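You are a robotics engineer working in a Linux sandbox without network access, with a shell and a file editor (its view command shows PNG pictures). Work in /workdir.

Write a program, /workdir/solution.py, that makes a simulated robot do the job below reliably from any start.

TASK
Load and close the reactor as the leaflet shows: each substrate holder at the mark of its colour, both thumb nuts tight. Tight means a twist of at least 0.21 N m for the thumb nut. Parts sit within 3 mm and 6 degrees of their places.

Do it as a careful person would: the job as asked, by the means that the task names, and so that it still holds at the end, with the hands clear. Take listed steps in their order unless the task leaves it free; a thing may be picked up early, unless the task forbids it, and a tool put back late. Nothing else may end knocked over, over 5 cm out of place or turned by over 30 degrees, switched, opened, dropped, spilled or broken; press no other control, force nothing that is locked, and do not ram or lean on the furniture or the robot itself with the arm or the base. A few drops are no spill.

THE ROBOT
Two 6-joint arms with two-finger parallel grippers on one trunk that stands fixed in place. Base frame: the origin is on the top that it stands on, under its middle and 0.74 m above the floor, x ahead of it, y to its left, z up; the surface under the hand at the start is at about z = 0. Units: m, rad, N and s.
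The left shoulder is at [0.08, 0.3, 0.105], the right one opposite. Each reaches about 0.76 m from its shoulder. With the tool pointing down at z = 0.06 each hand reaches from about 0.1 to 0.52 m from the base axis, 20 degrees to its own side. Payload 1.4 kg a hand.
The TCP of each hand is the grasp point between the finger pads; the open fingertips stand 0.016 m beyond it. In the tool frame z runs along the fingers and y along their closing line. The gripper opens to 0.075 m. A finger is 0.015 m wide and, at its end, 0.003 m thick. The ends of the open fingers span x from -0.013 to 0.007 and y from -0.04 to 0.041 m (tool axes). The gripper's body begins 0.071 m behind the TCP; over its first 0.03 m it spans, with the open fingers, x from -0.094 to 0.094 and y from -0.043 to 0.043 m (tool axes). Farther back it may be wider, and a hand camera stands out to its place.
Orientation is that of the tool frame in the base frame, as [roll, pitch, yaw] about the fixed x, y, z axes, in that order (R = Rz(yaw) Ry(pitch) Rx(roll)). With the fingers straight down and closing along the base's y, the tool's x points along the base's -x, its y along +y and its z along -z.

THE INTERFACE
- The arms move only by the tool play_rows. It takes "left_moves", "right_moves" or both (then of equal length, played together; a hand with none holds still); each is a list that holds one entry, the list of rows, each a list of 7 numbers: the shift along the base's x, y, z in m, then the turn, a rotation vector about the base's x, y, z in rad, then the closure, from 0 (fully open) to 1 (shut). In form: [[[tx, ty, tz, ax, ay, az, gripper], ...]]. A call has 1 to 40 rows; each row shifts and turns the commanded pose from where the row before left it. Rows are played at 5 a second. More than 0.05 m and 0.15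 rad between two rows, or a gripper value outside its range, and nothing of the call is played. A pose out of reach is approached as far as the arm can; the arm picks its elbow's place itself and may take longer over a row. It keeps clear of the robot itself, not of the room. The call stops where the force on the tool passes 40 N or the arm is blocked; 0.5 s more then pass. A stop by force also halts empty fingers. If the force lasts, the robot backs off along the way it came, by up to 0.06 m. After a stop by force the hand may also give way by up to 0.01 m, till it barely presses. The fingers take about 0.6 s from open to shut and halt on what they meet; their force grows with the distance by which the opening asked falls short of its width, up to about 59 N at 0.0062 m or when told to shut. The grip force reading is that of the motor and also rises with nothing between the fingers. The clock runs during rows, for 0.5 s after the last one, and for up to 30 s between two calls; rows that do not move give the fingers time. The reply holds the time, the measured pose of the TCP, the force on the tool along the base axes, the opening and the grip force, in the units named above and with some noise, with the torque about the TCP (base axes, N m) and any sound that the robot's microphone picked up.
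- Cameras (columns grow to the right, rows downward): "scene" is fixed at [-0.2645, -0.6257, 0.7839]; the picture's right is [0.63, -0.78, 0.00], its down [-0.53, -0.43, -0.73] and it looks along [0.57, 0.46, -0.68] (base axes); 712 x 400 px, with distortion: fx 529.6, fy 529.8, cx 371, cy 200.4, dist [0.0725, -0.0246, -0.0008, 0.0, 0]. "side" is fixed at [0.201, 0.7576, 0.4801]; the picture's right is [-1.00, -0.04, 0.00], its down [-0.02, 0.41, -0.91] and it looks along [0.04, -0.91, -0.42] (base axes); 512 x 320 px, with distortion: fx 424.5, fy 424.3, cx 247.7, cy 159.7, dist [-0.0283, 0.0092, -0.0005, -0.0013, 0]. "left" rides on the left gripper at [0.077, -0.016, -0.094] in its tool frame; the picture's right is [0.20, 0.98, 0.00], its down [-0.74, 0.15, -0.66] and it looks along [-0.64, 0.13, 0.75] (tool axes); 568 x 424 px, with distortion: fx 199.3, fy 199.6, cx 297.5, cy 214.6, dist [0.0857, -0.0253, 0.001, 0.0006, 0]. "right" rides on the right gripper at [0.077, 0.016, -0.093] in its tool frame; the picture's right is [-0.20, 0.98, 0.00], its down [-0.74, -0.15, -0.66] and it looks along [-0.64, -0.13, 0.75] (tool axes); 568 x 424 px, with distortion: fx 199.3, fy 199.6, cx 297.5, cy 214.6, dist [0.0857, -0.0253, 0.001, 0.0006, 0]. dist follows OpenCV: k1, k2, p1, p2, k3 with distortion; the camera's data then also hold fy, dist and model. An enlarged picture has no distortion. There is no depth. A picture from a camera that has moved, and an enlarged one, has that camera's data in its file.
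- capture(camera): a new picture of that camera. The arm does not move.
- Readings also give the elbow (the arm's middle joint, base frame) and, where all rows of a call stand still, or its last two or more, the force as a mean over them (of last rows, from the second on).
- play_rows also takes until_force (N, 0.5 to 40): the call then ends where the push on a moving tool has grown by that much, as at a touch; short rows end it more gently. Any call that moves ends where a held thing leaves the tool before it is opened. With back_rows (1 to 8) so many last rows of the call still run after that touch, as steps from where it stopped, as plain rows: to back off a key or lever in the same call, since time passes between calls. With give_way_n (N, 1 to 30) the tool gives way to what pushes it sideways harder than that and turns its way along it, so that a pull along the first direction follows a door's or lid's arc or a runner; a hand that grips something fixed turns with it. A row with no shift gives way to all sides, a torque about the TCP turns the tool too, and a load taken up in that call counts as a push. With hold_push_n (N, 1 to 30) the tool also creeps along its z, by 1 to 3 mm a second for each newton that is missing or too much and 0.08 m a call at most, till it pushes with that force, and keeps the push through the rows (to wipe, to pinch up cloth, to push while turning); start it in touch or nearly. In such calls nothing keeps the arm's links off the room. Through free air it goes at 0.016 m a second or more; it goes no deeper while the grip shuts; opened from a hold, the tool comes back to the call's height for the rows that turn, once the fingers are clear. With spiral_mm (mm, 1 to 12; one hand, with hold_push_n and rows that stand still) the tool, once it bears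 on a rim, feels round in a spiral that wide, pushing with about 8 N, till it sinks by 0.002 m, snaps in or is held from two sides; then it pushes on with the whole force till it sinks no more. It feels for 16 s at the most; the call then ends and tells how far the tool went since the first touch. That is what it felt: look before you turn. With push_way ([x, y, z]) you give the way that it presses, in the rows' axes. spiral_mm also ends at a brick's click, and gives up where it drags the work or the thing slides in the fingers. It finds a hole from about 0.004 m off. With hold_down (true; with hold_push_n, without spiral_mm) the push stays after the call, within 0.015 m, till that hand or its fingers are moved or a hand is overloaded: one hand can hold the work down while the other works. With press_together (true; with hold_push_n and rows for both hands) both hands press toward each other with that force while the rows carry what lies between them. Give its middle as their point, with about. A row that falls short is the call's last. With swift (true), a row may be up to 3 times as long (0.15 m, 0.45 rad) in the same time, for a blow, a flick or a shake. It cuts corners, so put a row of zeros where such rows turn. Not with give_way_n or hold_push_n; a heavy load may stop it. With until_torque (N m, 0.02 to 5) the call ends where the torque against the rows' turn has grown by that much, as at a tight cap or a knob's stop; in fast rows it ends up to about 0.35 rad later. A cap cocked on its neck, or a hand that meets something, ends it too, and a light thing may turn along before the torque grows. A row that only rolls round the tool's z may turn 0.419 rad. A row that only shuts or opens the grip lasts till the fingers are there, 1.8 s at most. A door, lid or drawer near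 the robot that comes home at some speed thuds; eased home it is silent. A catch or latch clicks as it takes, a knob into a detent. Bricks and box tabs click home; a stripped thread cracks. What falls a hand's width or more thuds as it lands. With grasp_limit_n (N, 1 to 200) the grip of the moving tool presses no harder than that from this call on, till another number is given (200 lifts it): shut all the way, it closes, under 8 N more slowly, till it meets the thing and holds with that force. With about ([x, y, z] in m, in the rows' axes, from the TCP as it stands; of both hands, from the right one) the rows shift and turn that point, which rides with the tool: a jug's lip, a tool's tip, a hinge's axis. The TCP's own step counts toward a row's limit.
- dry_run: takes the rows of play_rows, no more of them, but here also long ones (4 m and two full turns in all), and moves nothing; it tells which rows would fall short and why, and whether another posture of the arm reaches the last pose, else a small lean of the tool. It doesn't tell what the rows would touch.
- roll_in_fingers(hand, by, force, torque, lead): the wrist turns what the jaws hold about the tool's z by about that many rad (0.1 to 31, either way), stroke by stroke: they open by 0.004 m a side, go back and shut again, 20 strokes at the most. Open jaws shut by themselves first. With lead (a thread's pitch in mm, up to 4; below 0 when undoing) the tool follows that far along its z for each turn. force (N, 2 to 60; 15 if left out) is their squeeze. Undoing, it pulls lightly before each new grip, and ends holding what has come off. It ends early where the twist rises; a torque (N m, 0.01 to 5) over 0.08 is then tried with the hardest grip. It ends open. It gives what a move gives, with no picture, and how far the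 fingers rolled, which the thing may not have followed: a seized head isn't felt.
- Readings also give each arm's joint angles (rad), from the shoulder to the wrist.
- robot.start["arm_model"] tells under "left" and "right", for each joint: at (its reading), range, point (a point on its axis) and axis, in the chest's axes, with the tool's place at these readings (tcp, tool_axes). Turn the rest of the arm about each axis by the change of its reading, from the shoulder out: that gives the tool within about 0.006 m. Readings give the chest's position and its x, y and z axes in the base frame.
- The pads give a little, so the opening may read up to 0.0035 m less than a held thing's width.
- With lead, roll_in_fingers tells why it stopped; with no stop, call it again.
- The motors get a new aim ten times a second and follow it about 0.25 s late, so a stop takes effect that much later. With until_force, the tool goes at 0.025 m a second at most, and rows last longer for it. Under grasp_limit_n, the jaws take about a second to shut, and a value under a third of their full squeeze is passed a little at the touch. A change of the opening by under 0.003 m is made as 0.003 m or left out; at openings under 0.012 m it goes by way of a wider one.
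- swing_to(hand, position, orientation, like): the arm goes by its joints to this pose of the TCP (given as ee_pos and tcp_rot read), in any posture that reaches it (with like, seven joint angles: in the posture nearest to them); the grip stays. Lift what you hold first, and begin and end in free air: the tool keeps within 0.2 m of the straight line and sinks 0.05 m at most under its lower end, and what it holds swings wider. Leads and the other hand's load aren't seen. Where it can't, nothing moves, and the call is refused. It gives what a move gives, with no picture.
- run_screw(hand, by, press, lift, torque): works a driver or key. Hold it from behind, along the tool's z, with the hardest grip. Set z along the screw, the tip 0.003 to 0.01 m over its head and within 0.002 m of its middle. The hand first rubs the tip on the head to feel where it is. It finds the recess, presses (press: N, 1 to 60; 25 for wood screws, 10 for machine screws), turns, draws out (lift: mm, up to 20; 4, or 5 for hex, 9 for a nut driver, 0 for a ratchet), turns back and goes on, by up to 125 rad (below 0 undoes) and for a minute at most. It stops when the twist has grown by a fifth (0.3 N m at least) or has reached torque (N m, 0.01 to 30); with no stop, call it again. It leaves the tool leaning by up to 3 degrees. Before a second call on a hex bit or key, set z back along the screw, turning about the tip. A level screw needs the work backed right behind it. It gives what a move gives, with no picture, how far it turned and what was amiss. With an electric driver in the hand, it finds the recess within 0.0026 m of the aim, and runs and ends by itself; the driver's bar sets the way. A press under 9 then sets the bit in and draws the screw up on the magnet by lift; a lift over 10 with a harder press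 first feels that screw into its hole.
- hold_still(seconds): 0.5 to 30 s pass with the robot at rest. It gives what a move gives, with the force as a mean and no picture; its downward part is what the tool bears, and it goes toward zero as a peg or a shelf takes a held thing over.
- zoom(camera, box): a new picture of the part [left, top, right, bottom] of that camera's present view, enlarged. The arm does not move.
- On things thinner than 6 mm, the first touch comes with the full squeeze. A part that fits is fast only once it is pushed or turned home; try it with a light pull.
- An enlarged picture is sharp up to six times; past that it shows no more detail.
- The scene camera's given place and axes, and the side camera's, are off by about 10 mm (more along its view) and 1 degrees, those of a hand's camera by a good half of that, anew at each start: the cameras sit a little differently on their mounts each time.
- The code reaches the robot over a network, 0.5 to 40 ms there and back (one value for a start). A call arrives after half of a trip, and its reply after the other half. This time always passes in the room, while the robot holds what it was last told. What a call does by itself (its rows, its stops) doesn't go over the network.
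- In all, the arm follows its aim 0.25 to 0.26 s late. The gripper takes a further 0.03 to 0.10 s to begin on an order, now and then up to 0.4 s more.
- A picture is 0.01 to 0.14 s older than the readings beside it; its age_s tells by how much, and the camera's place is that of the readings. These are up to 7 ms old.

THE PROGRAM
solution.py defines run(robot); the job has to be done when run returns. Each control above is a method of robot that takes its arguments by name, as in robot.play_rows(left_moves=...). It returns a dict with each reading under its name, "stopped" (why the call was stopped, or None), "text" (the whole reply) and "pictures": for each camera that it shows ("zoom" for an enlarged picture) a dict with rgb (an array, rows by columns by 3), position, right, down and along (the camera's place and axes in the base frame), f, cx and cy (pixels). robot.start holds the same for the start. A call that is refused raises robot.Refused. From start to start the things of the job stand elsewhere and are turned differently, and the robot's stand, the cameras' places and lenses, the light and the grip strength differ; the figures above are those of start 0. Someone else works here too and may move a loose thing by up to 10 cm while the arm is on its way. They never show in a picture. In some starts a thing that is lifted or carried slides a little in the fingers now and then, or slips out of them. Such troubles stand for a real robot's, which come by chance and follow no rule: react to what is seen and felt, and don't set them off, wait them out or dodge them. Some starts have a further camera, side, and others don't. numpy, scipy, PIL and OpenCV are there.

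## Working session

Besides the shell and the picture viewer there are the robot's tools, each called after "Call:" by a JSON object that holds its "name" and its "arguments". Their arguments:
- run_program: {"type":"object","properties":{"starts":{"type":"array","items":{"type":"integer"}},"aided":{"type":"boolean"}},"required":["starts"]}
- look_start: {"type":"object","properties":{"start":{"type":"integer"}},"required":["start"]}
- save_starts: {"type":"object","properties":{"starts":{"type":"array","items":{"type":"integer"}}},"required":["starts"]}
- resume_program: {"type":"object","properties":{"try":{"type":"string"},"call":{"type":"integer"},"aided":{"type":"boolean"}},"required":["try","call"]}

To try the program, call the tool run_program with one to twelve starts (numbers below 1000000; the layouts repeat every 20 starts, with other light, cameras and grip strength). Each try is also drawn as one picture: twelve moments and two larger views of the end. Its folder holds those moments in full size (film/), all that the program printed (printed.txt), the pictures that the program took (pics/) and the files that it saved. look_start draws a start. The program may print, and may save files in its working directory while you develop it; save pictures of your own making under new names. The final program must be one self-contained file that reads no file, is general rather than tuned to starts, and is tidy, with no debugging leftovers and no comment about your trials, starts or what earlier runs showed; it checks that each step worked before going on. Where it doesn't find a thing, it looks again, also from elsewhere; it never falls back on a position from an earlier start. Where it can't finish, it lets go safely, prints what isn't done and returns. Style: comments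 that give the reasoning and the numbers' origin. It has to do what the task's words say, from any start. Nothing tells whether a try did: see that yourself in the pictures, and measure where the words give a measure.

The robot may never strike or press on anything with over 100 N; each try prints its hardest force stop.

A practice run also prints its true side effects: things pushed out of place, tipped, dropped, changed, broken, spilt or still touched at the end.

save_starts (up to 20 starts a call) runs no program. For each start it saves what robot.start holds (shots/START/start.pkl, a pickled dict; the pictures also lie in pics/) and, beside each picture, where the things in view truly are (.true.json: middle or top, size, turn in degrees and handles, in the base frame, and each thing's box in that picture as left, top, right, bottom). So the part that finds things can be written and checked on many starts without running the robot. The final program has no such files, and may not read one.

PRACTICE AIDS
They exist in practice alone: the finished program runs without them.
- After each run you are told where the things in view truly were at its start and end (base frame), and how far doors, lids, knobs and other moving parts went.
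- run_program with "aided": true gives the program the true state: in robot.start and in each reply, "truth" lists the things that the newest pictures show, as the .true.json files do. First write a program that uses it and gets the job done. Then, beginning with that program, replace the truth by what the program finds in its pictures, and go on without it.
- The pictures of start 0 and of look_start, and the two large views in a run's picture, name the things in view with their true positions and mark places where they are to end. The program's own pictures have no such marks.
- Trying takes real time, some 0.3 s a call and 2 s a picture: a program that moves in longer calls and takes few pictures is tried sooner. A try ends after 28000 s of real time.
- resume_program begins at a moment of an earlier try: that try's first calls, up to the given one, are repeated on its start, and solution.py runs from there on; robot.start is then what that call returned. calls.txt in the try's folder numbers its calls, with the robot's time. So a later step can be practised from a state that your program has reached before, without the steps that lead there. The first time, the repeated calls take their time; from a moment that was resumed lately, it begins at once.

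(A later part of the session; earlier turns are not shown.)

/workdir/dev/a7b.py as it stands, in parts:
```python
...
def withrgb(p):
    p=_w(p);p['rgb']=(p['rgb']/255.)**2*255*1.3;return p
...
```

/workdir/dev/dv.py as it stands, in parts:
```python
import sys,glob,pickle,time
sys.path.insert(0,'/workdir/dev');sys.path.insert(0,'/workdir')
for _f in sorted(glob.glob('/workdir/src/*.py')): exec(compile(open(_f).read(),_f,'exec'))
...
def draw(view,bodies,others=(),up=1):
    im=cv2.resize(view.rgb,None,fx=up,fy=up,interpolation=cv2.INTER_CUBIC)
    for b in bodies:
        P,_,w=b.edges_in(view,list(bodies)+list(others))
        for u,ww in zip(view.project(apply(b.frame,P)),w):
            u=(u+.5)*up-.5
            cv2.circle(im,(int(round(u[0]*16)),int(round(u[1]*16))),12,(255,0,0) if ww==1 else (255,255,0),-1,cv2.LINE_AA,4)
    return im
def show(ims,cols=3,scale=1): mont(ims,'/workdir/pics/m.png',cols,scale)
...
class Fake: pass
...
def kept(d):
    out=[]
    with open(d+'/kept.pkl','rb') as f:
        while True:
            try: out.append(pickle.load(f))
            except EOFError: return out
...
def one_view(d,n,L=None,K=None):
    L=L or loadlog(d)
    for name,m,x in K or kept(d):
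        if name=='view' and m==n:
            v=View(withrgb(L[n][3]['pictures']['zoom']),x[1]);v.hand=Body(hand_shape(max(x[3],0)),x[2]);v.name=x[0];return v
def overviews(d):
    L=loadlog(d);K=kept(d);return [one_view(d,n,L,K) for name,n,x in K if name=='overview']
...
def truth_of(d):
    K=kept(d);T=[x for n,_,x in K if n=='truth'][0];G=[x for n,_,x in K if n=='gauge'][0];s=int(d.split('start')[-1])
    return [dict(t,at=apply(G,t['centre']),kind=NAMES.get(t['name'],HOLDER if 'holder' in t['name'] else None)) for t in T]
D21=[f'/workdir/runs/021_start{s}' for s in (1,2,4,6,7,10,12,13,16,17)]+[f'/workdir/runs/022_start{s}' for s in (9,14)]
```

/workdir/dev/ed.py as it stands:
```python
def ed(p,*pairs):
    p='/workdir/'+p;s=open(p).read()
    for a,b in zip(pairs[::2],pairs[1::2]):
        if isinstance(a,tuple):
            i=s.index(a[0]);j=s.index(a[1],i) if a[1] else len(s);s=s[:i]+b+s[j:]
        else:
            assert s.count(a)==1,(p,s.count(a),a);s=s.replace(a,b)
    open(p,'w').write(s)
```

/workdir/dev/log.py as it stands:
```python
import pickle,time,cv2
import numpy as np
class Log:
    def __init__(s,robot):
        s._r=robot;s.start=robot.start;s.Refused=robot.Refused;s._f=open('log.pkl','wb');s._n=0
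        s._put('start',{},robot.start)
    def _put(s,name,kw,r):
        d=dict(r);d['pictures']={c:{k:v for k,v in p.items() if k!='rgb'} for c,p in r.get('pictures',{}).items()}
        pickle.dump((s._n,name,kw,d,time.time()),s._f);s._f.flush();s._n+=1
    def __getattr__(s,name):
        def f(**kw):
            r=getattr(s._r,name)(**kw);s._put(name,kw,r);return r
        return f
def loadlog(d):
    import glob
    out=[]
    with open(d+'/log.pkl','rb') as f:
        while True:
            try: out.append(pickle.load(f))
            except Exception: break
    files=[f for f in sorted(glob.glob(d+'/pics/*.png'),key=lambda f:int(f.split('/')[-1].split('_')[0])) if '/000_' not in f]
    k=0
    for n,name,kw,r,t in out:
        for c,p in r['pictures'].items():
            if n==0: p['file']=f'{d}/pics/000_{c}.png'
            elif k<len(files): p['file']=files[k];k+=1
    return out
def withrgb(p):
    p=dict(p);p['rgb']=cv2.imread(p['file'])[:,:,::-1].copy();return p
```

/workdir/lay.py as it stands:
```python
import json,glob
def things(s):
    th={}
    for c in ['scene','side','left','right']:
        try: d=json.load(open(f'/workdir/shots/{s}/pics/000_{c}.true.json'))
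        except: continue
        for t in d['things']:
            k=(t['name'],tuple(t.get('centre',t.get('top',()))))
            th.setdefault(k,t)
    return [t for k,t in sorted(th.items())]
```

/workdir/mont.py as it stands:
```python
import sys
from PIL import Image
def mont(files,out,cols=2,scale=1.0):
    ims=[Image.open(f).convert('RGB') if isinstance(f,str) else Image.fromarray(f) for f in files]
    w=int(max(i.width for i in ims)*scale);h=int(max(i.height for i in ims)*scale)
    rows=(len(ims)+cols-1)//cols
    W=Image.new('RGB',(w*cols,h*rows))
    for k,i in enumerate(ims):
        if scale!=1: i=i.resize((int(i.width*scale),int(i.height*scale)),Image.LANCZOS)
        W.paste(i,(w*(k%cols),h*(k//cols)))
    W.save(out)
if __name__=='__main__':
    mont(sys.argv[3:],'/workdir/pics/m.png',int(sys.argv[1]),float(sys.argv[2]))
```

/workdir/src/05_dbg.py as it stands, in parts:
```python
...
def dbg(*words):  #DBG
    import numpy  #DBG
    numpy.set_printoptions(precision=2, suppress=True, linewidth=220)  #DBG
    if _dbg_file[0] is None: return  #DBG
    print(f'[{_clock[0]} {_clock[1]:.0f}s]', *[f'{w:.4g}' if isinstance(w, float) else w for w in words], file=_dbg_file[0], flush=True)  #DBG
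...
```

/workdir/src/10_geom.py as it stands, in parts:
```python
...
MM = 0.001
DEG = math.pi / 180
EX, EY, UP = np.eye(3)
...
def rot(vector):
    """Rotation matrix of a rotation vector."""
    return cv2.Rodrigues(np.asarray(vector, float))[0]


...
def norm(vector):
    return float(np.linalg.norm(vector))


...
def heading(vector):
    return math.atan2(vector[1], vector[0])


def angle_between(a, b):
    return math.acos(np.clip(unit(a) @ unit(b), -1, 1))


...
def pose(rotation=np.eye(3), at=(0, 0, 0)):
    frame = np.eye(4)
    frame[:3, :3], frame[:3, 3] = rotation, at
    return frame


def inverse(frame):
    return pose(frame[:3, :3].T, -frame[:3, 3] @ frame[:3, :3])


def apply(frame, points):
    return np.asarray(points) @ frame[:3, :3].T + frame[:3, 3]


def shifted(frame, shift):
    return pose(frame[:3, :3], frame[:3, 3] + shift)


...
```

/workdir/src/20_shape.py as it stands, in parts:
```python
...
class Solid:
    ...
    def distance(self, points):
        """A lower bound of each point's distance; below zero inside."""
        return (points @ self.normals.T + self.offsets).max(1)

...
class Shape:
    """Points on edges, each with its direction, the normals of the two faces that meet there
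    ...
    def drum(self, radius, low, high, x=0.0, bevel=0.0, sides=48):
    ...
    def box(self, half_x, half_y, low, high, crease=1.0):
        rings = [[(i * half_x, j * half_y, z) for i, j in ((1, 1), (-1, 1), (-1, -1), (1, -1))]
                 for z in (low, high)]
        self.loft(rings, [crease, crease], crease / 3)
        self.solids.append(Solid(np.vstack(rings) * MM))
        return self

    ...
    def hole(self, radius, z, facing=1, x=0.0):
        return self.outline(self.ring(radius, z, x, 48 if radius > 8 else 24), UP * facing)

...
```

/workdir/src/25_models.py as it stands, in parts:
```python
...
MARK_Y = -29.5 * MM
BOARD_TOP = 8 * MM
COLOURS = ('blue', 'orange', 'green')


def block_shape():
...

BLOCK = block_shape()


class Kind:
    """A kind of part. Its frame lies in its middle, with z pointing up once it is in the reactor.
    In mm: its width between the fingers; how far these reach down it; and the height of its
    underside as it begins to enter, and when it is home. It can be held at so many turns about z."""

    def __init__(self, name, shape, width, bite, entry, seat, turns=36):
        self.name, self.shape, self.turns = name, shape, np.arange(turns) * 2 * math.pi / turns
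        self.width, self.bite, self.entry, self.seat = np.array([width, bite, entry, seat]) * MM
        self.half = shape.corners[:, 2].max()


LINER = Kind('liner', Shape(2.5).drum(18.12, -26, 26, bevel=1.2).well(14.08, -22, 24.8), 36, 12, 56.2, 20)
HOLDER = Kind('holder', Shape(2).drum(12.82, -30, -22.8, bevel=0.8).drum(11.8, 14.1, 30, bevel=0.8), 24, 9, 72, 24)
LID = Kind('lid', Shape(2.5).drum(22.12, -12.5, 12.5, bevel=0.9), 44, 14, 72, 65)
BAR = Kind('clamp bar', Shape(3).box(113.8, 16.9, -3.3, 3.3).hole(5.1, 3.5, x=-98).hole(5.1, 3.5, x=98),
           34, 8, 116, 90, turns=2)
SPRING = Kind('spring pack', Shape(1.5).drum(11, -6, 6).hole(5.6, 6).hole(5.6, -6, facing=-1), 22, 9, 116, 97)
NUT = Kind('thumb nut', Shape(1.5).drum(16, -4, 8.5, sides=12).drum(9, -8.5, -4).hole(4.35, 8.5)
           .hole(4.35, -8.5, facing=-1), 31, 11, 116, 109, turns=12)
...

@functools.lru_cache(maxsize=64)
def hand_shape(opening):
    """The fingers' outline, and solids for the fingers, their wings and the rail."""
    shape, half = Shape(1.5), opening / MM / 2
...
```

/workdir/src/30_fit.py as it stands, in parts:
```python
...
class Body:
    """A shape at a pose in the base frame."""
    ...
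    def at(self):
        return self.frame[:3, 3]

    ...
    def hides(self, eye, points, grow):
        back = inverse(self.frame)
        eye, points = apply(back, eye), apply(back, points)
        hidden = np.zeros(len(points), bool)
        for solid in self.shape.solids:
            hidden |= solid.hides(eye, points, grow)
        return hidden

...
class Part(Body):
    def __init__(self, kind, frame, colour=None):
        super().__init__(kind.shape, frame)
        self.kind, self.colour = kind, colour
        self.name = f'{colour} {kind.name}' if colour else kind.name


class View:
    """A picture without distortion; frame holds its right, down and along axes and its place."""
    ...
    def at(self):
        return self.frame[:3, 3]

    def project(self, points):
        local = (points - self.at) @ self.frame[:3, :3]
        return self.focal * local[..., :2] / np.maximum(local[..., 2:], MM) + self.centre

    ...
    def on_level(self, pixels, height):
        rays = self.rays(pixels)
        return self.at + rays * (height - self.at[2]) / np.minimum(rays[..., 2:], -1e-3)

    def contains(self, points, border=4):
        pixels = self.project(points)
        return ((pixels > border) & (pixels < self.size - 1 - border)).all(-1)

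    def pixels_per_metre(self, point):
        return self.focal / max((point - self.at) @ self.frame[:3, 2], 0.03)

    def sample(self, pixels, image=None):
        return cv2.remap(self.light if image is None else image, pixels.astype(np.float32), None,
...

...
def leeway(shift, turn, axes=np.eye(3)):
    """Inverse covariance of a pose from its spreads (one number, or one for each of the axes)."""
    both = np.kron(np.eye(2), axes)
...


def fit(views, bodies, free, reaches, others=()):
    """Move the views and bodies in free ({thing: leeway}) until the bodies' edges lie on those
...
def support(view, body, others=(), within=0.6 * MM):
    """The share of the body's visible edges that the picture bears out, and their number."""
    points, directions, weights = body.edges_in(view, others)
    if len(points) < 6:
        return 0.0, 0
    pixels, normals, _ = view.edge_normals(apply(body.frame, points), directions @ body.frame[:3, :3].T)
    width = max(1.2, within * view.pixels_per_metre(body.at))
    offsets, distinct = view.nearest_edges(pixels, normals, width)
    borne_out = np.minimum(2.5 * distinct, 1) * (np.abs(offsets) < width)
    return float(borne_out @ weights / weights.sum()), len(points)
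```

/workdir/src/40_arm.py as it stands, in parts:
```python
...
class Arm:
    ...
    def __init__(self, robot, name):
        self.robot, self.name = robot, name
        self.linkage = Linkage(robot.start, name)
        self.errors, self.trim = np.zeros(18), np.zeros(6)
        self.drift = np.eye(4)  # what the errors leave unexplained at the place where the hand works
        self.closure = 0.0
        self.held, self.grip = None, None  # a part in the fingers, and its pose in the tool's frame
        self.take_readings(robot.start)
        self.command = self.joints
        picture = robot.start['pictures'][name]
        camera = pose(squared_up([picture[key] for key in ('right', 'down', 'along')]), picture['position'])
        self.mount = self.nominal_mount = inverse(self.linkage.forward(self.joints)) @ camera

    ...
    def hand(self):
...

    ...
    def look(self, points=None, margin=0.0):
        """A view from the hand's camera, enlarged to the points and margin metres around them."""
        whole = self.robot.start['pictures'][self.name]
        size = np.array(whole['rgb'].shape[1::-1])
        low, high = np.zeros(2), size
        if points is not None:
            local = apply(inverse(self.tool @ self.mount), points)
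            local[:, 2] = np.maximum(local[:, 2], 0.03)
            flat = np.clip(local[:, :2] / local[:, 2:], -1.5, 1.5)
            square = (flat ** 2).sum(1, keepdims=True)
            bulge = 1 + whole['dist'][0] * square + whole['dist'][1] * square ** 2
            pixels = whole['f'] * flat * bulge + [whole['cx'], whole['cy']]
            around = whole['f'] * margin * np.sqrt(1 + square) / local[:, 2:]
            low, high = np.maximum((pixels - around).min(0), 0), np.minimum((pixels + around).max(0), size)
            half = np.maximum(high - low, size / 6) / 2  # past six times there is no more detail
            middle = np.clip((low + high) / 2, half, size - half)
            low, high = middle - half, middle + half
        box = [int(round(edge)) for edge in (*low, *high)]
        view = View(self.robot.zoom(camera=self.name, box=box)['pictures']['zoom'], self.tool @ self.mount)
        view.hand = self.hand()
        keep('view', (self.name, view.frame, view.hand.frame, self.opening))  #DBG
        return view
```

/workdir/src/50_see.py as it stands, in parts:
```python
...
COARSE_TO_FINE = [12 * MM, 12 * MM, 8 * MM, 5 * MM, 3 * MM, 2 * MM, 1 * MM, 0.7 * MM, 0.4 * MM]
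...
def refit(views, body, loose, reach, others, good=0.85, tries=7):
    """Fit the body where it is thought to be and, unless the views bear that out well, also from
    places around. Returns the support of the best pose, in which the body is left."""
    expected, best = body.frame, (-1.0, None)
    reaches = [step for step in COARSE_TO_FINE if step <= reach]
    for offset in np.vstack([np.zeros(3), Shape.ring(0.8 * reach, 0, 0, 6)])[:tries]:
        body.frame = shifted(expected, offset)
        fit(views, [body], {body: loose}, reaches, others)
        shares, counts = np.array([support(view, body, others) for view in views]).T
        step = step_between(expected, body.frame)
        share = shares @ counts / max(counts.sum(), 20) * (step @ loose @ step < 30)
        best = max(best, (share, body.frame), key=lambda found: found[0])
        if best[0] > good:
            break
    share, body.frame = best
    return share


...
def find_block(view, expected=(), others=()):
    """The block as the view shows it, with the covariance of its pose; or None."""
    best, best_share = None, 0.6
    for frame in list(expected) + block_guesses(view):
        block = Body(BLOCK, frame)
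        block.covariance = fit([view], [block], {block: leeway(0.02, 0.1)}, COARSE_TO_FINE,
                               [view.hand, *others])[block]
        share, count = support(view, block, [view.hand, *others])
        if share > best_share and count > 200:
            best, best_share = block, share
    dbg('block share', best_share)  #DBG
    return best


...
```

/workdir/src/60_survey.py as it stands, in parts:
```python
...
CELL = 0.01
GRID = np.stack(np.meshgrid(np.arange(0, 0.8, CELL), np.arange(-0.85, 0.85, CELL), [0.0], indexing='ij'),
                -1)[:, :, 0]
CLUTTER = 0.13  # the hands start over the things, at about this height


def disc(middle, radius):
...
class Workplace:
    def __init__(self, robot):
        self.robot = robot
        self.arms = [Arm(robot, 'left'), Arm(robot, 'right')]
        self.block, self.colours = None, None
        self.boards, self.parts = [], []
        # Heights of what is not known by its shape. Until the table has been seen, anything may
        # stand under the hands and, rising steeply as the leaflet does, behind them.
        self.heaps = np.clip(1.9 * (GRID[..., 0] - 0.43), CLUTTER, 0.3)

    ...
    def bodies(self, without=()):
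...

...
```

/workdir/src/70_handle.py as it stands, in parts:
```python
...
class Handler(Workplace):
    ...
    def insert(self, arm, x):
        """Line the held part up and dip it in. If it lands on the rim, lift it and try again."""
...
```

```bash
cd /workdir && python - <<'E'
import sys;sys.path.insert(0,'dev')
from ed import ed
ed('src/25_models.py',
"""It can be held at so many turns about z.\"\"\"

    def __init__(self, name, shape, width, bite, entry, seat, turns=36):
        self.name, self.shape, self.turns = name, shape, np.arange(turns) * 2 * math.pi / turns
""","""It can be held at so many turns about z,
    and goes in with either of so many ends up.\"\"\"

    def __init__(self, name, shape, width, bite, entry, seat, turns=36, ends=1):
        self.name, self.shape, self.turns = name, shape, np.arange(turns) * 2 * math.pi / turns
        self.ends = [np.eye(4), FLIP][:ends]
""",
"BLOCK = block_shape()\n","BLOCK = block_shape()\nFLIP = pose(rot(EX * math.pi))\n",
"drum(22.12, -12.5, 12.5, bevel=0.9), 44","drum(22.12, -12.5, 12.5, bevel=0.9).hole(19, -12.5, facing=-1), 44",
"34, 8, 116, 90, turns=2)","34, 6.5, 116, 90, turns=2)",
"Shape(1.5).drum(11, -6, 6).hole(5.6, 6).hole(5.6, -6, facing=-1), 22, 9, 116, 97)","Shape(1.5).drum(11.08, -6, 6).hole(5.6, 6).hole(5.6, -6, facing=-1),\n              22, 9, 116, 97, ends=2)",
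"drum(16, -4, 8.5, sides=12)","drum(16.15, -4, 8.5, sides=12)")
ed('src/60_survey.py',"np.clip(1.9 * (GRID[..., 0] - 0.43), CLUTTER, 0.3)","np.clip(STEEPEST * (GRID[..., 0] - 0.44), CLUTTER, 0.28)",
"CLUTTER = 0.13  # the hands start over the things, at about this height\n","CLUTTER = 0.13  # the hands start over the things, at about this height\nSTEEPEST = 2.8  # the slope of the standing leaflet\n")
E
cat > src/55_recognise.py <<'E'
# ---------------------------------------------------------------------------------------------
# Recognising loose parts
# ---------------------------------------------------------------------------------------------

# Logarithms of red and of blue over green, less those of the table. Shadows and a camera's
# colour cast both drop out of these.
TINTS = (('table', 0, 0), ('board', 0.33, -0.11), ('grey', 0.13, 0.07), ('grey', 0.09, 0.2),
         ('yellow', 0.33, -0.7), ('blue', -0.13, 0.5), ('orange', 0.67, -0.29), ('green', -0.34, -0.25))
KINDS_BY_TINT = {**{colour: [HOLDER] for colour in COLOURS}, 'yellow': [NUT], 'grey': [LID, LINER, SPRING, BAR]}
CAP = 22 * MM  # from a holder's middle to that of its coloured cap


def chroma(rgb):
    levels = np.log(cv2.blur(rgb, (3, 3)).astype(np.float32) + 4)
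    return levels[..., [0, 2]] - levels[..., 1:2]


def table_chroma(rgb):
    """The colour of the pale green table as this camera renders it."""
    colours, table = chroma(rgb), np.array([-0.14, -0.08])
    for reach in (0.11, 0.08, 0.05, 0.05):
        table = np.median(colours[np.linalg.norm(colours - table, axis=-1) < reach], axis=0)
    return table


def tint_masks(view):
    """For each tint, the pixels whose colour is nearest to it. The hand's belong to none."""
    colours = (chroma(view.rgb) - view.table)[:, :, None]
    nearest = np.linalg.norm(colours - [tint[1:] for tint in TINTS], axis=-1).argmin(-1)
    names, free = np.array([tint[0] for tint in TINTS]), ~silhouette(view, [view.hand], 2 * MM)
    return {name: (names == name)[nearest] & free for name in names}


def silhouette(view, bodies, grow=0.0):
    mask = np.zeros(view.rgb.shape[:2], np.uint8)
    for body in bodies:
        for solid in body.shape.solids:
            corners = apply(body.frame, solid.corners)
            if ((corners - view.at) @ view.frame[:3, 2]).min() > MM:
                hull = cv2.convexHull(view.project(corners).round().astype(np.int32))
                cv2.fillConvexPoly(mask, hull, 1)
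                cv2.polylines(mask, [hull], True, 1, 1 + int(2 * grow * view.pixels_per_metre(corners.mean(0))))
    return mask > 0


def depth_in(mask):
    """Each pixel's distance from the mask's outline."""
    return cv2.distanceTransform(mask.astype(np.uint8), cv2.DIST_L2, cv2.DIST_MASK_PRECISE)


class Spot:
    """The widest place of a patch of one tint, where a part may be."""

    def __init__(self, view, tint, pixel, depths):
        self.view, self.tint, self.pixel, self.depths = view, tint, pixel, depths
        self.place = view.on_level(pixel, 0.025)
        self.radius = depths[pixel[1], pixel[0]] / view.pixels_per_metre(self.place)
        self.slant = angle_between(view.at - self.place, UP)
        self.kinds = [kind for kind in KINDS_BY_TINT[tint] if 0.4 < 2 * self.radius / kind.width < 1.45]

    def bar_frames(self):
        """The bar laid along the patch from either end, since the other may be out of view."""
        column, row = self.pixel
        labels = cv2.connectedComponents((self.depths > 0.6 * self.depths[row, column]).astype(np.uint8))[1]
        for height in (RISER_TOP + 2 * BAR.half, BOARD_TOP + BAR.half):
            core = self.view.on_level(np.argwhere(labels == labels[row, column])[:, ::-1], height)
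            along = np.linalg.svd(core - core.mean(0), full_matrices=False)[2][0]
            places = (core - core.mean(0)) @ along
            if np.ptp(places) > 0.08:
                for middle in (places.min() + 0.104, places.max() - 0.104):
                    yield pose(rot(UP * heading(along)), core.mean(0) + middle * along - BAR.half * UP)

    def frames(self, kind, level, tips):
        """Poses of a part at this spot, tipped by each of the angles and resting on the level."""
        if kind is BAR:
            yield from self.bar_frames() if 0 in tips else ()
            return
        for tip in np.array(tips) * DEG:
            for bearing in np.linspace(0, 2 * math.pi, 1 + round(11 * math.sin(tip)), endpoint=False):
                turn = rot(UP * bearing) @ rot(EY * tip)
                offset = turn[:, 2] * CAP * (kind is HOLDER)
                height = level - (kind.shape.corners @ turn[2]).min()
                yield pose(turn, self.view.on_level(self.pixel, height + offset[2]) - offset)


def spots_in(view, known):
    """The spots that the known bodies do not account for."""
    spots, masks, free = [], tint_masks(view), ~silhouette(view, known, 1.5 * MM)
    scale = view.focal / view.at[2] * max(-view.frame[2, 2], 0.4)  # pixels per metre, roughly
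    for tint in KINDS_BY_TINT:
        mask = masks[tint] & free
        _, labels, stats, _ = cv2.connectedComponentsWithStats((~mask).astype(np.uint8), connectivity=4)
        depths = depth_in(mask | (stats[:, cv2.CC_STAT_AREA] < (0.028 * scale) ** 2)[labels])  # holes filled
        peaks = np.argwhere((depths == cv2.dilate(depths, np.ones((5, 5)))) & (depths > 3.5 * MM * scale))
        left = np.ones_like(mask, np.uint8)
        for row, column in sorted(peaks.tolist(), key=lambda peak: -depths[tuple(peak)]):
            if left[row, column]:
                cv2.circle(left, (column, row), int(min(1.4 * depths[row, column], 1000)), 0, -1)
                spots.append(Spot(view, tint, np.array([column, row]), depths))
    return [spot for spot in spots if spot.kinds and view.contains(spot.place, 0.008 * scale)]


def recognise(spot, level, others):
    """The part that best explains the edges at the spot, or None."""
    view, best, most = spot.view, None, 0.0
    others = [view.hand] + [body for body in others if body.hides(view.at, spot.place[None], 0.04)[0]]
    loose = leeway([8 * MM, 8 * MM, 3 * MM], [0.12, 0.12, 0.4])
    for tips in ((0, 180), (90, 28, 152)):
        for kind in spot.kinds:
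            for frame in spot.frames(kind, level, tips):
                part = Part(kind, frame, spot.tint if kind is HOLDER else None)
                fit([view], [part], {part: loose}, COARSE_TO_FINE[3:], others)
                part.support, length = support(view, part, others)
                whole = support(view, part, whole=True)[1]
                # More edges borne out count for more, or a liner would do as well without its mouth.
                evidence = (part.support - 0.6) * length
                plausible = length > 0.7 * whole and -8 * MM < part.corners[:, 2].min() - level < 0.025
                if plausible and part.support > 0.7 and evidence > most:
                    best, most = part, evidence
        if best and best.support > 0.92:
            break
    return best


E
python - <<'E'
import sys;sys.path.insert(0,'/workdir/dev')
from ed import ed
ed('/workdir/src/55_recognise.py',"""                whole = support(view, part, whole=True)[1]
""","""                shown = view.contains(part.corners) & ~view.hand.hides(view.at, part.corners, 0)
""","length > 0.7 * whole and","shown.mean() > 0.8 and")
ed('/workdir/src/30_fit.py',"bears out, and their number.","bears out, and their length (mm).","return float(borne_out @ weights / weights.sum()), len(points)","return float(borne_out @ weights / weights.sum()), weights.sum() * body.shape.spacing")
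ed('/workdir/src/50_see.py',"""        share, count = support(view, block, [view.hand, *others])
        if share > best_share and count > 200:""","""        share, length = support(view, block, [view.hand, *others])
        if share > best_share and length > 500:""","""        shares, counts = np.array([support(view, body, others) for view in views]).T""","""        shares, lengths = np.array([support(view, body, others) for view in views]).T""","shares @ counts / max(counts.sum(), 20)","shares @ lengths / max(lengths.sum(), 30)")
ed('/workdir/src/25_models.py',"BOARD_TOP = 8 * MM\n","BOARD_TOP = 8 * MM\nRISER_TOP = 20 * MM  # two strips of wood hold the bar off its board\n")
ed('/workdir/src/40_arm.py',"        view.hand = self.hand()\n","        view.hand, view.table = self.hand(), self.table\n","        self.mount = self.nominal_mount =","        self.table = table_chroma(picture['rgb'])\n        self.mount = self.nominal_mount =")
ed('/workdir/dev/dv.py',"""            v=View(withrgb(L[n][3]['pictures']['zoom']),x[1]);v.hand=Body(hand_shape(max(x[3],0)),x[2]);v.name=x[0];return v""","""            v=View(withrgb(L[n][3]['pictures']['zoom']),x[1]);v.hand=Body(hand_shape(max(x[3],0)),x[2]);v.name=x[0];v.table=x[4] if len(x)>4 else table_chroma(start_of(d)['pictures'][x[0]]['rgb']);return v""")
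ed('/workdir/src/40_arm.py',"view.hand.frame, self.opening))  #DBG","view.hand.frame, self.opening, self.table))  #DBG")
open('/workdir/dev/dv.py','a').write('''@functools.lru_cache
def start_of(d): return pickle.load(open(f"/workdir/shots/{int(d.split('start')[-1])%20}/start.pkl",'rb'))
''')
E
cat > src/65_stock.py <<'E'
# ---------------------------------------------------------------------------------------------
# Taking stock of the parts
# ---------------------------------------------------------------------------------------------

# Middles of overlapping views that cover the table as far as the arms reach, in an order that
# keeps the ways short.
STATIONS = np.array([(x, y, 0.02) for x, y in (
    (0.26, 0.1), (0.43, 0.1), (0.43, 0.3), (0.26, 0.3), (0.26, 0.5), (0.42, 0.5),
    (0.42, -0.5), (0.26, -0.5), (0.26, -0.3), (0.42, -0.3), (0.43, -0.1), (0.26, -0.1))])
RISER = Shape(5).box(6, 31, 8, 20)


class Store(Workplace):
    def levels(self, points):
        """The height of the table, board or block under each point."""
        levels = np.zeros(len(points))
        for body in self.boards + [self.block]:
            local = apply(inverse(body.frame), points)
            for solid in body.shape.solids:
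                local[:, 2] = solid.middle[2]
                levels = np.maximum(levels, (solid.distance(local) < 0) * solid.corners[:, 2].max())
        return levels

    def rest(self, part, eye):
        """A picture tells distance least well: slide the part along the line of sight onto what
        it most likely stands on."""
        lowest = part.corners[:, 2].min()
        drop = min(lowest - self.levels(apply(part.frame, part.shape.skin)), key=abs)
        if drop < 7 * MM:
            part.frame = shifted(part.frame, (part.at - eye) * drop / (eye - part.at)[2])
        return drop  #DBG

    def find_boards(self, views):
        fine = cv2.resize(GRID, None, fx=5, fy=5) + BOARD_TOP * UP
        wood = np.zeros(fine.shape[:2], np.uint8)
        for view in views:
            mask = cv2.morphologyEx(tint_masks(view)['board'].astype(np.uint8), cv2.MORPH_OPEN, np.ones((7, 7)))
            wood |= view.sample(view.project(fine), mask) & view.contains(fine)
        self.boards = []
        for outline in cv2.findContours(wood, cv2.RETR_EXTERNAL, cv2.CHAIN_APPROX_SIMPLE)[0]:
            places = fine[outline[:, 0, 1], outline[:, 0, 0], :2] / MM
            middle, (length, width), degrees = cv2.minAreaRect(places.astype(np.float32))
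            if min(length, width) > 100:
                self.boards.append(Body(Shape(5).box(length / 2, width / 2, 0, BOARD_TOP / MM),
                                        pose(rot(UP * degrees * DEG), np.append(middle, 0) * MM)))

    def carve_heaps(self, views):
        """Nothing stands as high as a line of sight that reaches the bare table or a board."""
        ceiling = self.heaps.copy()
        for view in views:
            masks = tint_masks(view)
            bare = cv2.erode((masks['table'] | masks['board']).astype(np.uint8), np.ones((9, 9)))
            for height in np.arange(0, 0.16, CELL):
                points = GRID + height * UP
                clear = view.contains(points) & (view.sample(view.project(points), bare) > 0)
                ceiling[clear] = np.minimum(ceiling[clear], height)
        for body in self.bodies():  # these are kept clear of by their shapes
            cells = ((apply(body.frame, body.shape.skin) - GRID[0, 0])[:, :2] / CELL).round().astype(int)
            ceiling[tuple(np.clip(cells, 0, np.array(ceiling.shape) - 1).T)] = 0
        ceiling = cv2.morphologyEx(ceiling, cv2.MORPH_OPEN, np.ones((3, 3)))
        self.heaps = np.minimum(ceiling, STEEPEST * CELL * depth_in(ceiling > 0))
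        feet = GRID[..., 0] < 0.145  # here are only the flat plates that the arms stand on
        self.heaps[feet] = np.minimum(self.heaps[feet], 0.02)

    def take_stock(self, views):
        """Forget the loose parts that are gone from their places, and add those not yet known."""
        for view in views:
            masks = tint_masks(view)
            for part in [part for part in self.parts if part.place is None and view.contains(part.corners).all()]:
                if (masks['table'] | masks['board'])[silhouette(view, [part])].mean() > 0.4:
                    dbg('gone', part.name, part.at)  #DBG
                    self.parts.remove(part)
        spots = [spot for view in views for spot in spots_in(view, [self.block] + self.parts)]
        for spot in sorted(spots, key=lambda spot: (spot.tint == 'grey', spot.slant)):
            known = any(part.hides(spot.view.at, spot.view.on_level([spot.pixel], 0), 3 * MM)[0] for part in self.parts)
            part = None if known or spot.place[0] < 0.1 else recognise(spot, self.levels([spot.place])[0], self.bodies(self.boards))
            if part:
                if part.kind is BAR and part.at[2] > RISER_TOP - 2 * MM:
                    under = pose(rot(UP * heading(part.frame[:3, 0])), part.at * [1, 1, 0])
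                    self.boards += [Body(RISER, under @ pose(at=side * 0.06 * EX)) for side in (-1, 1)]
                part.drop = \
                self.rest(part, spot.view.at)
                dbg('found', part.name, part.at, part.axis, part.support)  #DBG
                self.parts.append(part)
        self.carve_heaps(views)


E
cat > dev/f5.py <<'E'
import sys;sys.path.insert(0,'/workdir/dev')
from dv import *
def stock(d):
    rb=Fake();rb.start=start_of(d);w=Store(rb);c=[x for n,_,x in kept(d) if n=='calib'][0];w.block=Body(BLOCK,c[2]);w.colours=c[3]
    for a,e,m in zip(w.arms,c[0],c[1]): a.errors=e;a.mount=m
    V=overviews(d);t=time.time();w.find_boards(V);w.take_stock(V);return w,V,time.time()-t
if __name__=='__main__':
  for d in [d for d in D21 if len(sys.argv)<2 or d.split('start')[-1] in sys.argv]:
    w,V,t=stock(d);T=truth_of(d);P=list(w.parts);o=[];E=[];S=[]
    for t_ in T:
        if 'board' in t_['name']:
            b=min(w.boards,key=lambda b:norm(b.at-t_['at']));o.append(('B',round(norm((b.at-t_['at'])[:2])*1e3),(b.shape.corners.max(0)[:2]*2e3).round().tolist()))
        if not t_['kind']: continue
        p=min(P,key=lambda p:norm(p.at-t_['at'])) if P else None
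        if not p or norm(p.at-t_['at'])>0.012 or p.kind is not t_['kind']: o.append(('MISS',t_['name'],t_['at'].round(2).tolist(),t_['tilt']));continue
        P.remove(p);tilt=angle_between(p.axis,UP)/DEG;E.append(norm(p.at-t_['at'])*1e3);S.append(p.support)
        if p.kind is SPRING: tilt=min(tilt,180-tilt)
        if abs(tilt-t_['tilt'])>12: o.append(('TILT',p.name,round(tilt),t_['tilt']))
    print(d[-2:],f'{t:.0f}s err {np.median(E):.1f} {max(E):.1f} sup {min(S):.2f} {np.median(S):.2f}',o,[('EXTRA',p.name,p.at.round(2).tolist(),round(p.support,2)) for p in P],flush=True)
E
python dev/f5.py 1 2 4 6 7 10 > /tmp/a & python dev/f5.py 12 13 16 17 9 14 > /tmp/b; wait; cat /tmp/a /tmp/b
```

```text
Traceback (most recent call last):
  File "<stdin>", line 3, in <module>
  File "/workdir/dev/ed.py", line 2, in ed
    p='/workdir/'+p;s=open(p).read()
                      ~~~~^^^
FileNotFoundError: [Errno 2] No such file or directory: '/workdir//workdir/src/55_recognise.py'
Traceback (most recent call last):
  File "/workdir/dev/f5.py", line 9, in <module>
    w,V,t=stock(d);T=truth_of(d);P=list(w.parts);o=[];E=[];S=[]
          ~~~~~^^^
  File "/workdir/dev/f5.py", line 4, in stock
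    rb=Fake();rb.start=start_of(d);w=Store(rb);c=[x for n,_,x in kept(d) if n=='calib'][0];w.block=Body(BLOCK,c[2]);w.colours=c[3]
                       ^^^^^^^^
NameError: name 'start_of' is not defined
Traceback (most recent call last):
  File "/workdir/dev/f5.py", line 9, in <module>
    w,V,t=stock(d);T=truth_of(d);P=list(w.parts);o=[];E=[];S=[]
          ~~~~~^^^
  File "/workdir/dev/f5.py", line 4, in stock
    rb=Fake();rb.start=start_of(d);w=Store(rb);c=[x for n,_,x in kept(d) if n=='calib'][0];w.block=Body(BLOCK,c[2]);w.colours=c[3]
                       ^^^^^^^^
NameError: name 'start_of' is not defined
```

```bash
cd /workdir && python - <<'E'
import sys;sys.path.insert(0,'/workdir/dev')
from ed import ed
ed('src/55_recognise.py',"""                whole = support(view, part, whole=True)[1]
""","""                shown = view.contains(part.corners) & ~view.hand.hides(view.at, part.corners, 0)
""","length > 0.7 * whole and","shown.mean() > 0.8 and")
ed('src/30_fit.py',"bears out, and their number.","bears out, and their length (mm).","return float(borne_out @ weights / weights.sum()), len(points)","return float(borne_out @ weights / weights.sum()), weights.sum() * body.shape.spacing")
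ed('src/50_see.py',"""        share, count = support(view, block, [view.hand, *others])
        if share > best_share and count > 200:""","""        share, length = support(view, block, [view.hand, *others])
        if share > best_share and length > 500:""","""        shares, counts = np.array([support(view, body, others) for view in views]).T""","""        shares, lengths = np.array([support(view, body, others) for view in views]).T""","shares @ counts / max(counts.sum(), 20)","shares @ lengths / max(lengths.sum(), 30)")
ed('src/25_models.py',"BOARD_TOP = 8 * MM\n","BOARD_TOP = 8 * MM\nRISER_TOP = 20 * MM  # two strips of wood hold the bar off its board\n")
ed('src/40_arm.py',"        view.hand = self.hand()\n","        view.hand, view.table = self.hand(), self.table\n","        self.mount = self.nominal_mount =","        self.table = table_chroma(picture['rgb'])\n        self.mount = self.nominal_mount =")
ed('dev/dv.py',"""v.name=x[0];return v""","""v.name=x[0];v.table=x[4] if len(x)>4 else table_chroma(start_of(d)['pictures'][x[0]]['rgb']);return v""")
ed('src/40_arm.py',"view.hand.frame, self.opening))  #DBG","view.hand.frame, self.opening, self.table))  #DBG")
ed('src/30_fit.py',"        self.kind, self.colour = kind, colour\n","        self.kind, self.colour = kind, colour\n        self.place = None  # along the block, once it has been put in\n")
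open('/workdir/dev/dv.py','a').write('''@functools.lru_cache
def start_of(d): return pickle.load(open(f"/workdir/shots/{int(d.split('start')[-1])%20}/start.pkl",'rb'))
''')
E
python dev/f5.py 1 2 4 6 7 10 > /tmp/a 2>&1 & python dev/f5.py 12 13 16 17 9 14 > /tmp/b 2>/dev/null; wait; cat /tmp/a /tmp/b
```

```text
t1 10s err 4.6 7.5 sup 0.83 0.91 [('TILT', 'liner', 179, 0), ('MISS', 'white liner', [0.38, 0.19, 0.03], 0), ('MISS', 'orange substrate holder', [0.23, 0.1, 0.04], 0), ('MISS', 'clamp bar', [0.36, -0.38, 0.02], 0), ('B', 3, [224.0, 224.0]), ('B', 3, [183.0, 261.0])] [('EXTRA', 'clamp bar', [0.36, -0.38, 0.01], 0.9)]
t2 18s err 2.4 5.0 sup 0.70 0.83 [('MISS', 'white liner', [0.42, 0.26, 0.03], 0), ('MISS', 'liner lid', [0.35, 0.23, 0.02], 0), ('MISS', 'green substrate holder', [0.29, 0.29, 0.04], 0), ('MISS', 'clamp bar', [0.41, -0.33, 0.02], 0), ('MISS', 'disc spring pack', [0.25, -0.26, 0.01], 0), ('MISS', 'thumb nut', [0.25, -0.32, 0.01], 0), ('TILT', 'thumb nut', 18, 0), ('B', 16, [210.0, 260.0]), ('B', 2, [224.0, 223.0])] [('EXTRA', 'thumb nut', [0.25, -0.33, 0.02], 0.82), ('EXTRA', 'spring pack', [0.25, -0.27, 0.02], 0.88), ('EXTRA', 'liner', [0.36, 0.23, 0.04], 0.83)]
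t4 11s err 2.4 5.9 sup 0.73 0.82 [('TILT', 'liner', 154, 0), ('TILT', 'thumb nut', 29, 0), ('B', 3, [227.0, 220.0]), ('B', 1, [252.0, 182.0])] [('EXTRA', 'liner', [0.34, -0.32, 0.04], 0.71)]
t6 14s err 2.8 9.9 sup 0.70 0.83 [('MISS', 'white liner', [0.39, 0.24, 0.03], 0), ('TILT', 'liner', 153, 0), ('TILT', 'liner', 175, 0), ('MISS', 'clamp bar', [0.36, -0.38, 0.02], 0), ('B', 1, [222.0, 223.0]), ('B', 1, [184.0, 260.0])] []
t7 12s err 2.9 8.3 sup 0.71 0.79 [('MISS', 'white liner', [0.45, 0.28, 0.03], 0), ('TILT', 'lid', 24, 0), ('TILT', 'liner', 159, 0), ('MISS', 'green substrate holder', [0.31, 0.42, 0.01], 91), ('MISS', 'disc spring pack', [0.23, -0.18, 0.01], 90), ('TILT', 'thumb nut', 16, 0), ('B', 1, [222.0, 220.0]), ('B', 2, [256.0, 182.0])] []
10 10s err 2.6 4.6 sup 0.72 0.86 [('MISS', 'white liner', [0.45, 0.27, 0.02], 90), ('MISS', 'orange substrate holder', [0.27, 0.05, 0.04], 0), ('TILT', 'liner', 180, 0), ('B', 6, [190.0, 252.0]), ('B', 4, [224.0, 224.0])] []
12 12s err 4.7 8.7 sup 0.75 0.89 [('TILT', 'liner', 179, 0), ('TILT', 'liner', 180, 0), ('MISS', 'liner lid', [0.3, 0.19, 0.02], 0), ('MISS', 'clamp bar', [0.37, -0.43, 0.02], 0), ('TILT', 'thumb nut', 24, 0), ('B', 6, [183.0, 256.0]), ('B', 5, [222.0, 225.0])] [('EXTRA', 'clamp bar', [0.36, -0.43, 0.01], 0.89)]
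13 8s err 3.5 9.3 sup 0.71 0.87 [('TILT', 'liner', 179, 0), ('TILT', 'liner', 32, 0), ('MISS', 'liner lid', [0.31, 0.23, 0.02], 0), ('MISS', 'liner lid', [0.32, 0.15, 0.02], 0), ('TILT', 'thumb nut', 17, 0), ('B', 3, [182.0, 258.0]), ('B', 2, [222.0, 225.0])] [('EXTRA', 'liner', [0.31, 0.23, 0.04], 0.76), ('EXTRA', 'liner', [0.32, 0.16, 0.04], 0.75)]
16 9s err 3.3 8.5 sup 0.72 0.81 [('TILT', 'liner', 179, 0), ('TILT', 'liner', 159, 0), ('TILT', 'lid', 29, 0), ('B', 3, [187.0, 259.0]), ('B', 2, [224.0, 220.0])] []
17 11s err 2.4 6.1 sup 0.71 0.80 [('MISS', 'orange substrate holder', [0.26, 0.01, 0.04], 0), ('TILT', 'liner', 160, 0), ('TILT', 'thumb nut', 12, 0), ('B', 2, [222.0, 223.0])] [('EXTRA', 'orange holder', [0.26, 0.02, 0.04], 0.71), ('EXTRA', 'spring pack', [0.35, 0.48, 0.01], 0.71)]
t9 12s err 4.0 10.0 sup 0.71 0.82 [('MISS', 'white liner', [0.38, 0.24, 0.03], 0), ('MISS', 'liner lid', [0.29, 0.25, 0.02], 0), ('TILT', 'liner', 149, 0), ('TILT', 'lid', 31, 0), ('TILT', 'spring pack', 22, 0), ('B', 1, [182.0, 258.0])] [('EXTRA', 'liner', [0.29, 0.25, 0.04], 0.93)]
14 11s err 2.6 7.2 sup 0.76 0.93 [('MISS', 'blue substrate holder', [0.32, 0.27, 0.04], 0), ('MISS', 'liner lid', [0.4, 0.28, 0.02], 0), ('MISS', 'white liner', [0.48, 0.21, 0.03], 0), ('TILT', 'spring pack', 21, 0), ('TILT', 'thumb nut', 15, 0), ('B', 3, [222.0, 225.0])] [('EXTRA', 'liner', [0.48, 0.22, 0.04], 0.75)]
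```

```bash
cd /workdir && cat > dev/f6.py <<'E'
import sys;sys.path.insert(0,'/workdir/dev')
from dv import *
def crop(v,p,others,R=0.045,W=220):
    u=v.project(p.at);h=R*v.pixels_per_metre(p.at);up=W/2/h
    im=draw(v,[p],others,up);im=np.pad(im,((W,W),(W,W),(0,0)));x,y=(u*up).astype(int)+W//2;return im[y:y+W,x:x+W].copy()
if __name__=='__main__':
  ims=[]
  for s in (2,7):
    d=f'/workdir/runs/021_start{s}';V=overviews(d)
    for t in truth_of(d):
        if not t['kind'] or t['tilt']>5 or t['kind'] is BAR: continue
        p=Part(t['kind'],pose(rot(UP*t['yaw']*DEG),t['at']));v=min([v for v in V if v.contains(p.corners).all() and not v.hand.hides(v.at,p.corners,0).any()],key=lambda v:norm((v.at-p.at)[:2]))
        sh=refit([v],p,leeway([8*MM,8*MM,3*MM],0.01),5*MM,[v.hand],good=1);im=crop(v,p,[v.hand],W=190)
        cv2.putText(im,f'{sh:.2f} {((p.at-t["at"])*1e3).round().astype(int)}',(2,14),0,0.45,(0,0,255),1);ims.append(im)
  show(ims,8,1)
E
python dev/f6.py
```

```text
Traceback (most recent call last):
  File "/workdir/dev/f6.py", line 12, in <module>
    p=Part(t['kind'],pose(rot(UP*t['yaw']*DEG),t['at']));v=min([v for v in V if v.contains(p.corners).all() and not v.hand.hides(v.at,p.corners,0).any()],key=lambda v:norm((v.at-p.at)[:2]))
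                                                           ~~~^^^^^^^^^^^^^^^^^^^^^^^^^^^^^^^^^^^^^^^^^^^^^^^^^^^^^^^^^^^^^^^^^^^^^^^^^^^^^^^^^^^^^^^^^^^^^^^^^^^^^^^^^^^^^^^^^^^^^^^^^^^^^^^
ValueError: min() iterable argument is empty
```

View /workdir/pics/m.png

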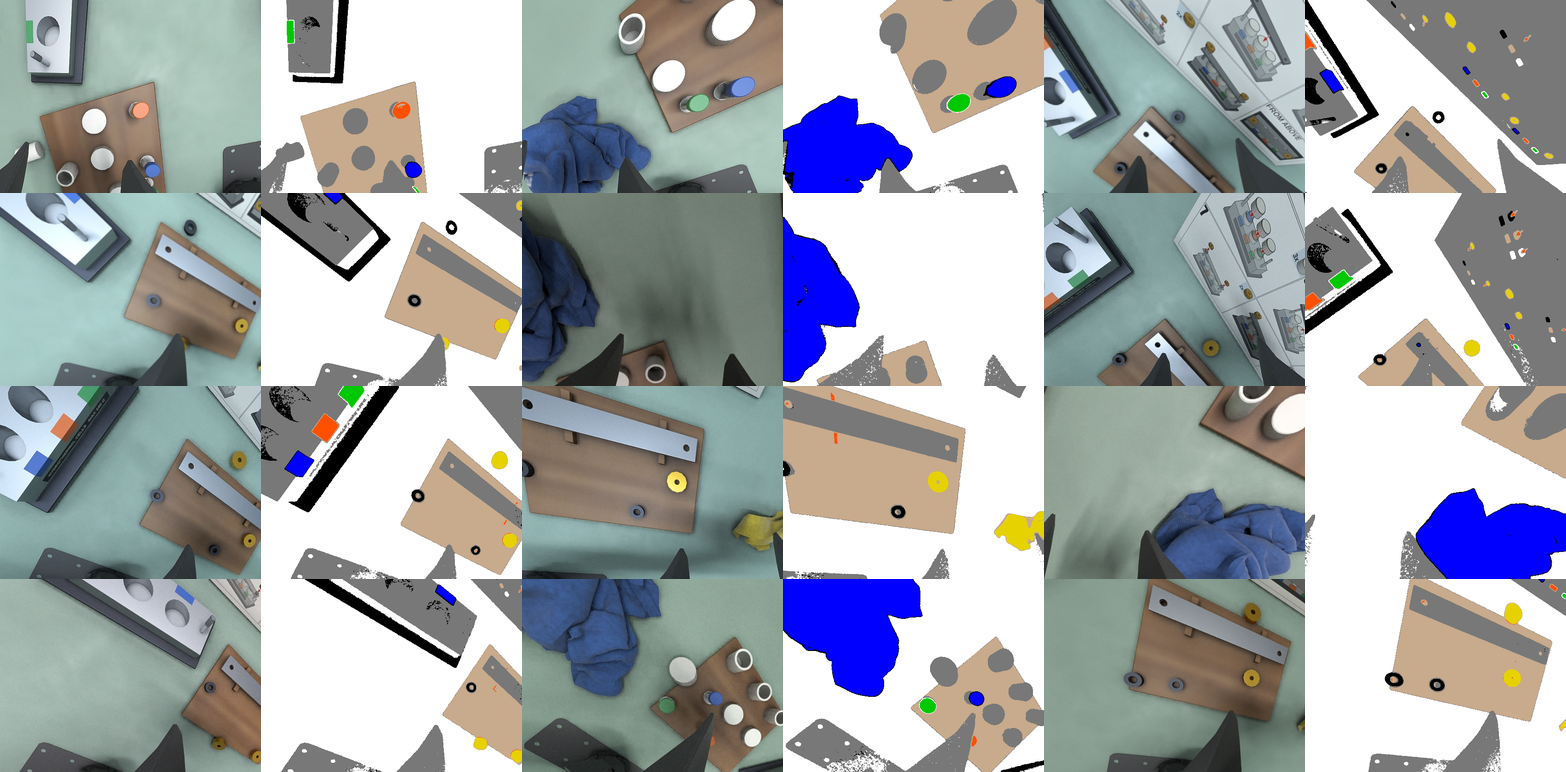

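```bash
cd /workdir && sed -i 's/key=lambda v:norm((v.at-p.at)\[:2\]))$/key=lambda v:norm((v.at-p.at)[:2]),default=None)\n        if v is None: print("unseen",t["name"]);continue/' dev/f6.py && python dev/f6.py && echo ok
```

```text
unseen white liner
ok
```

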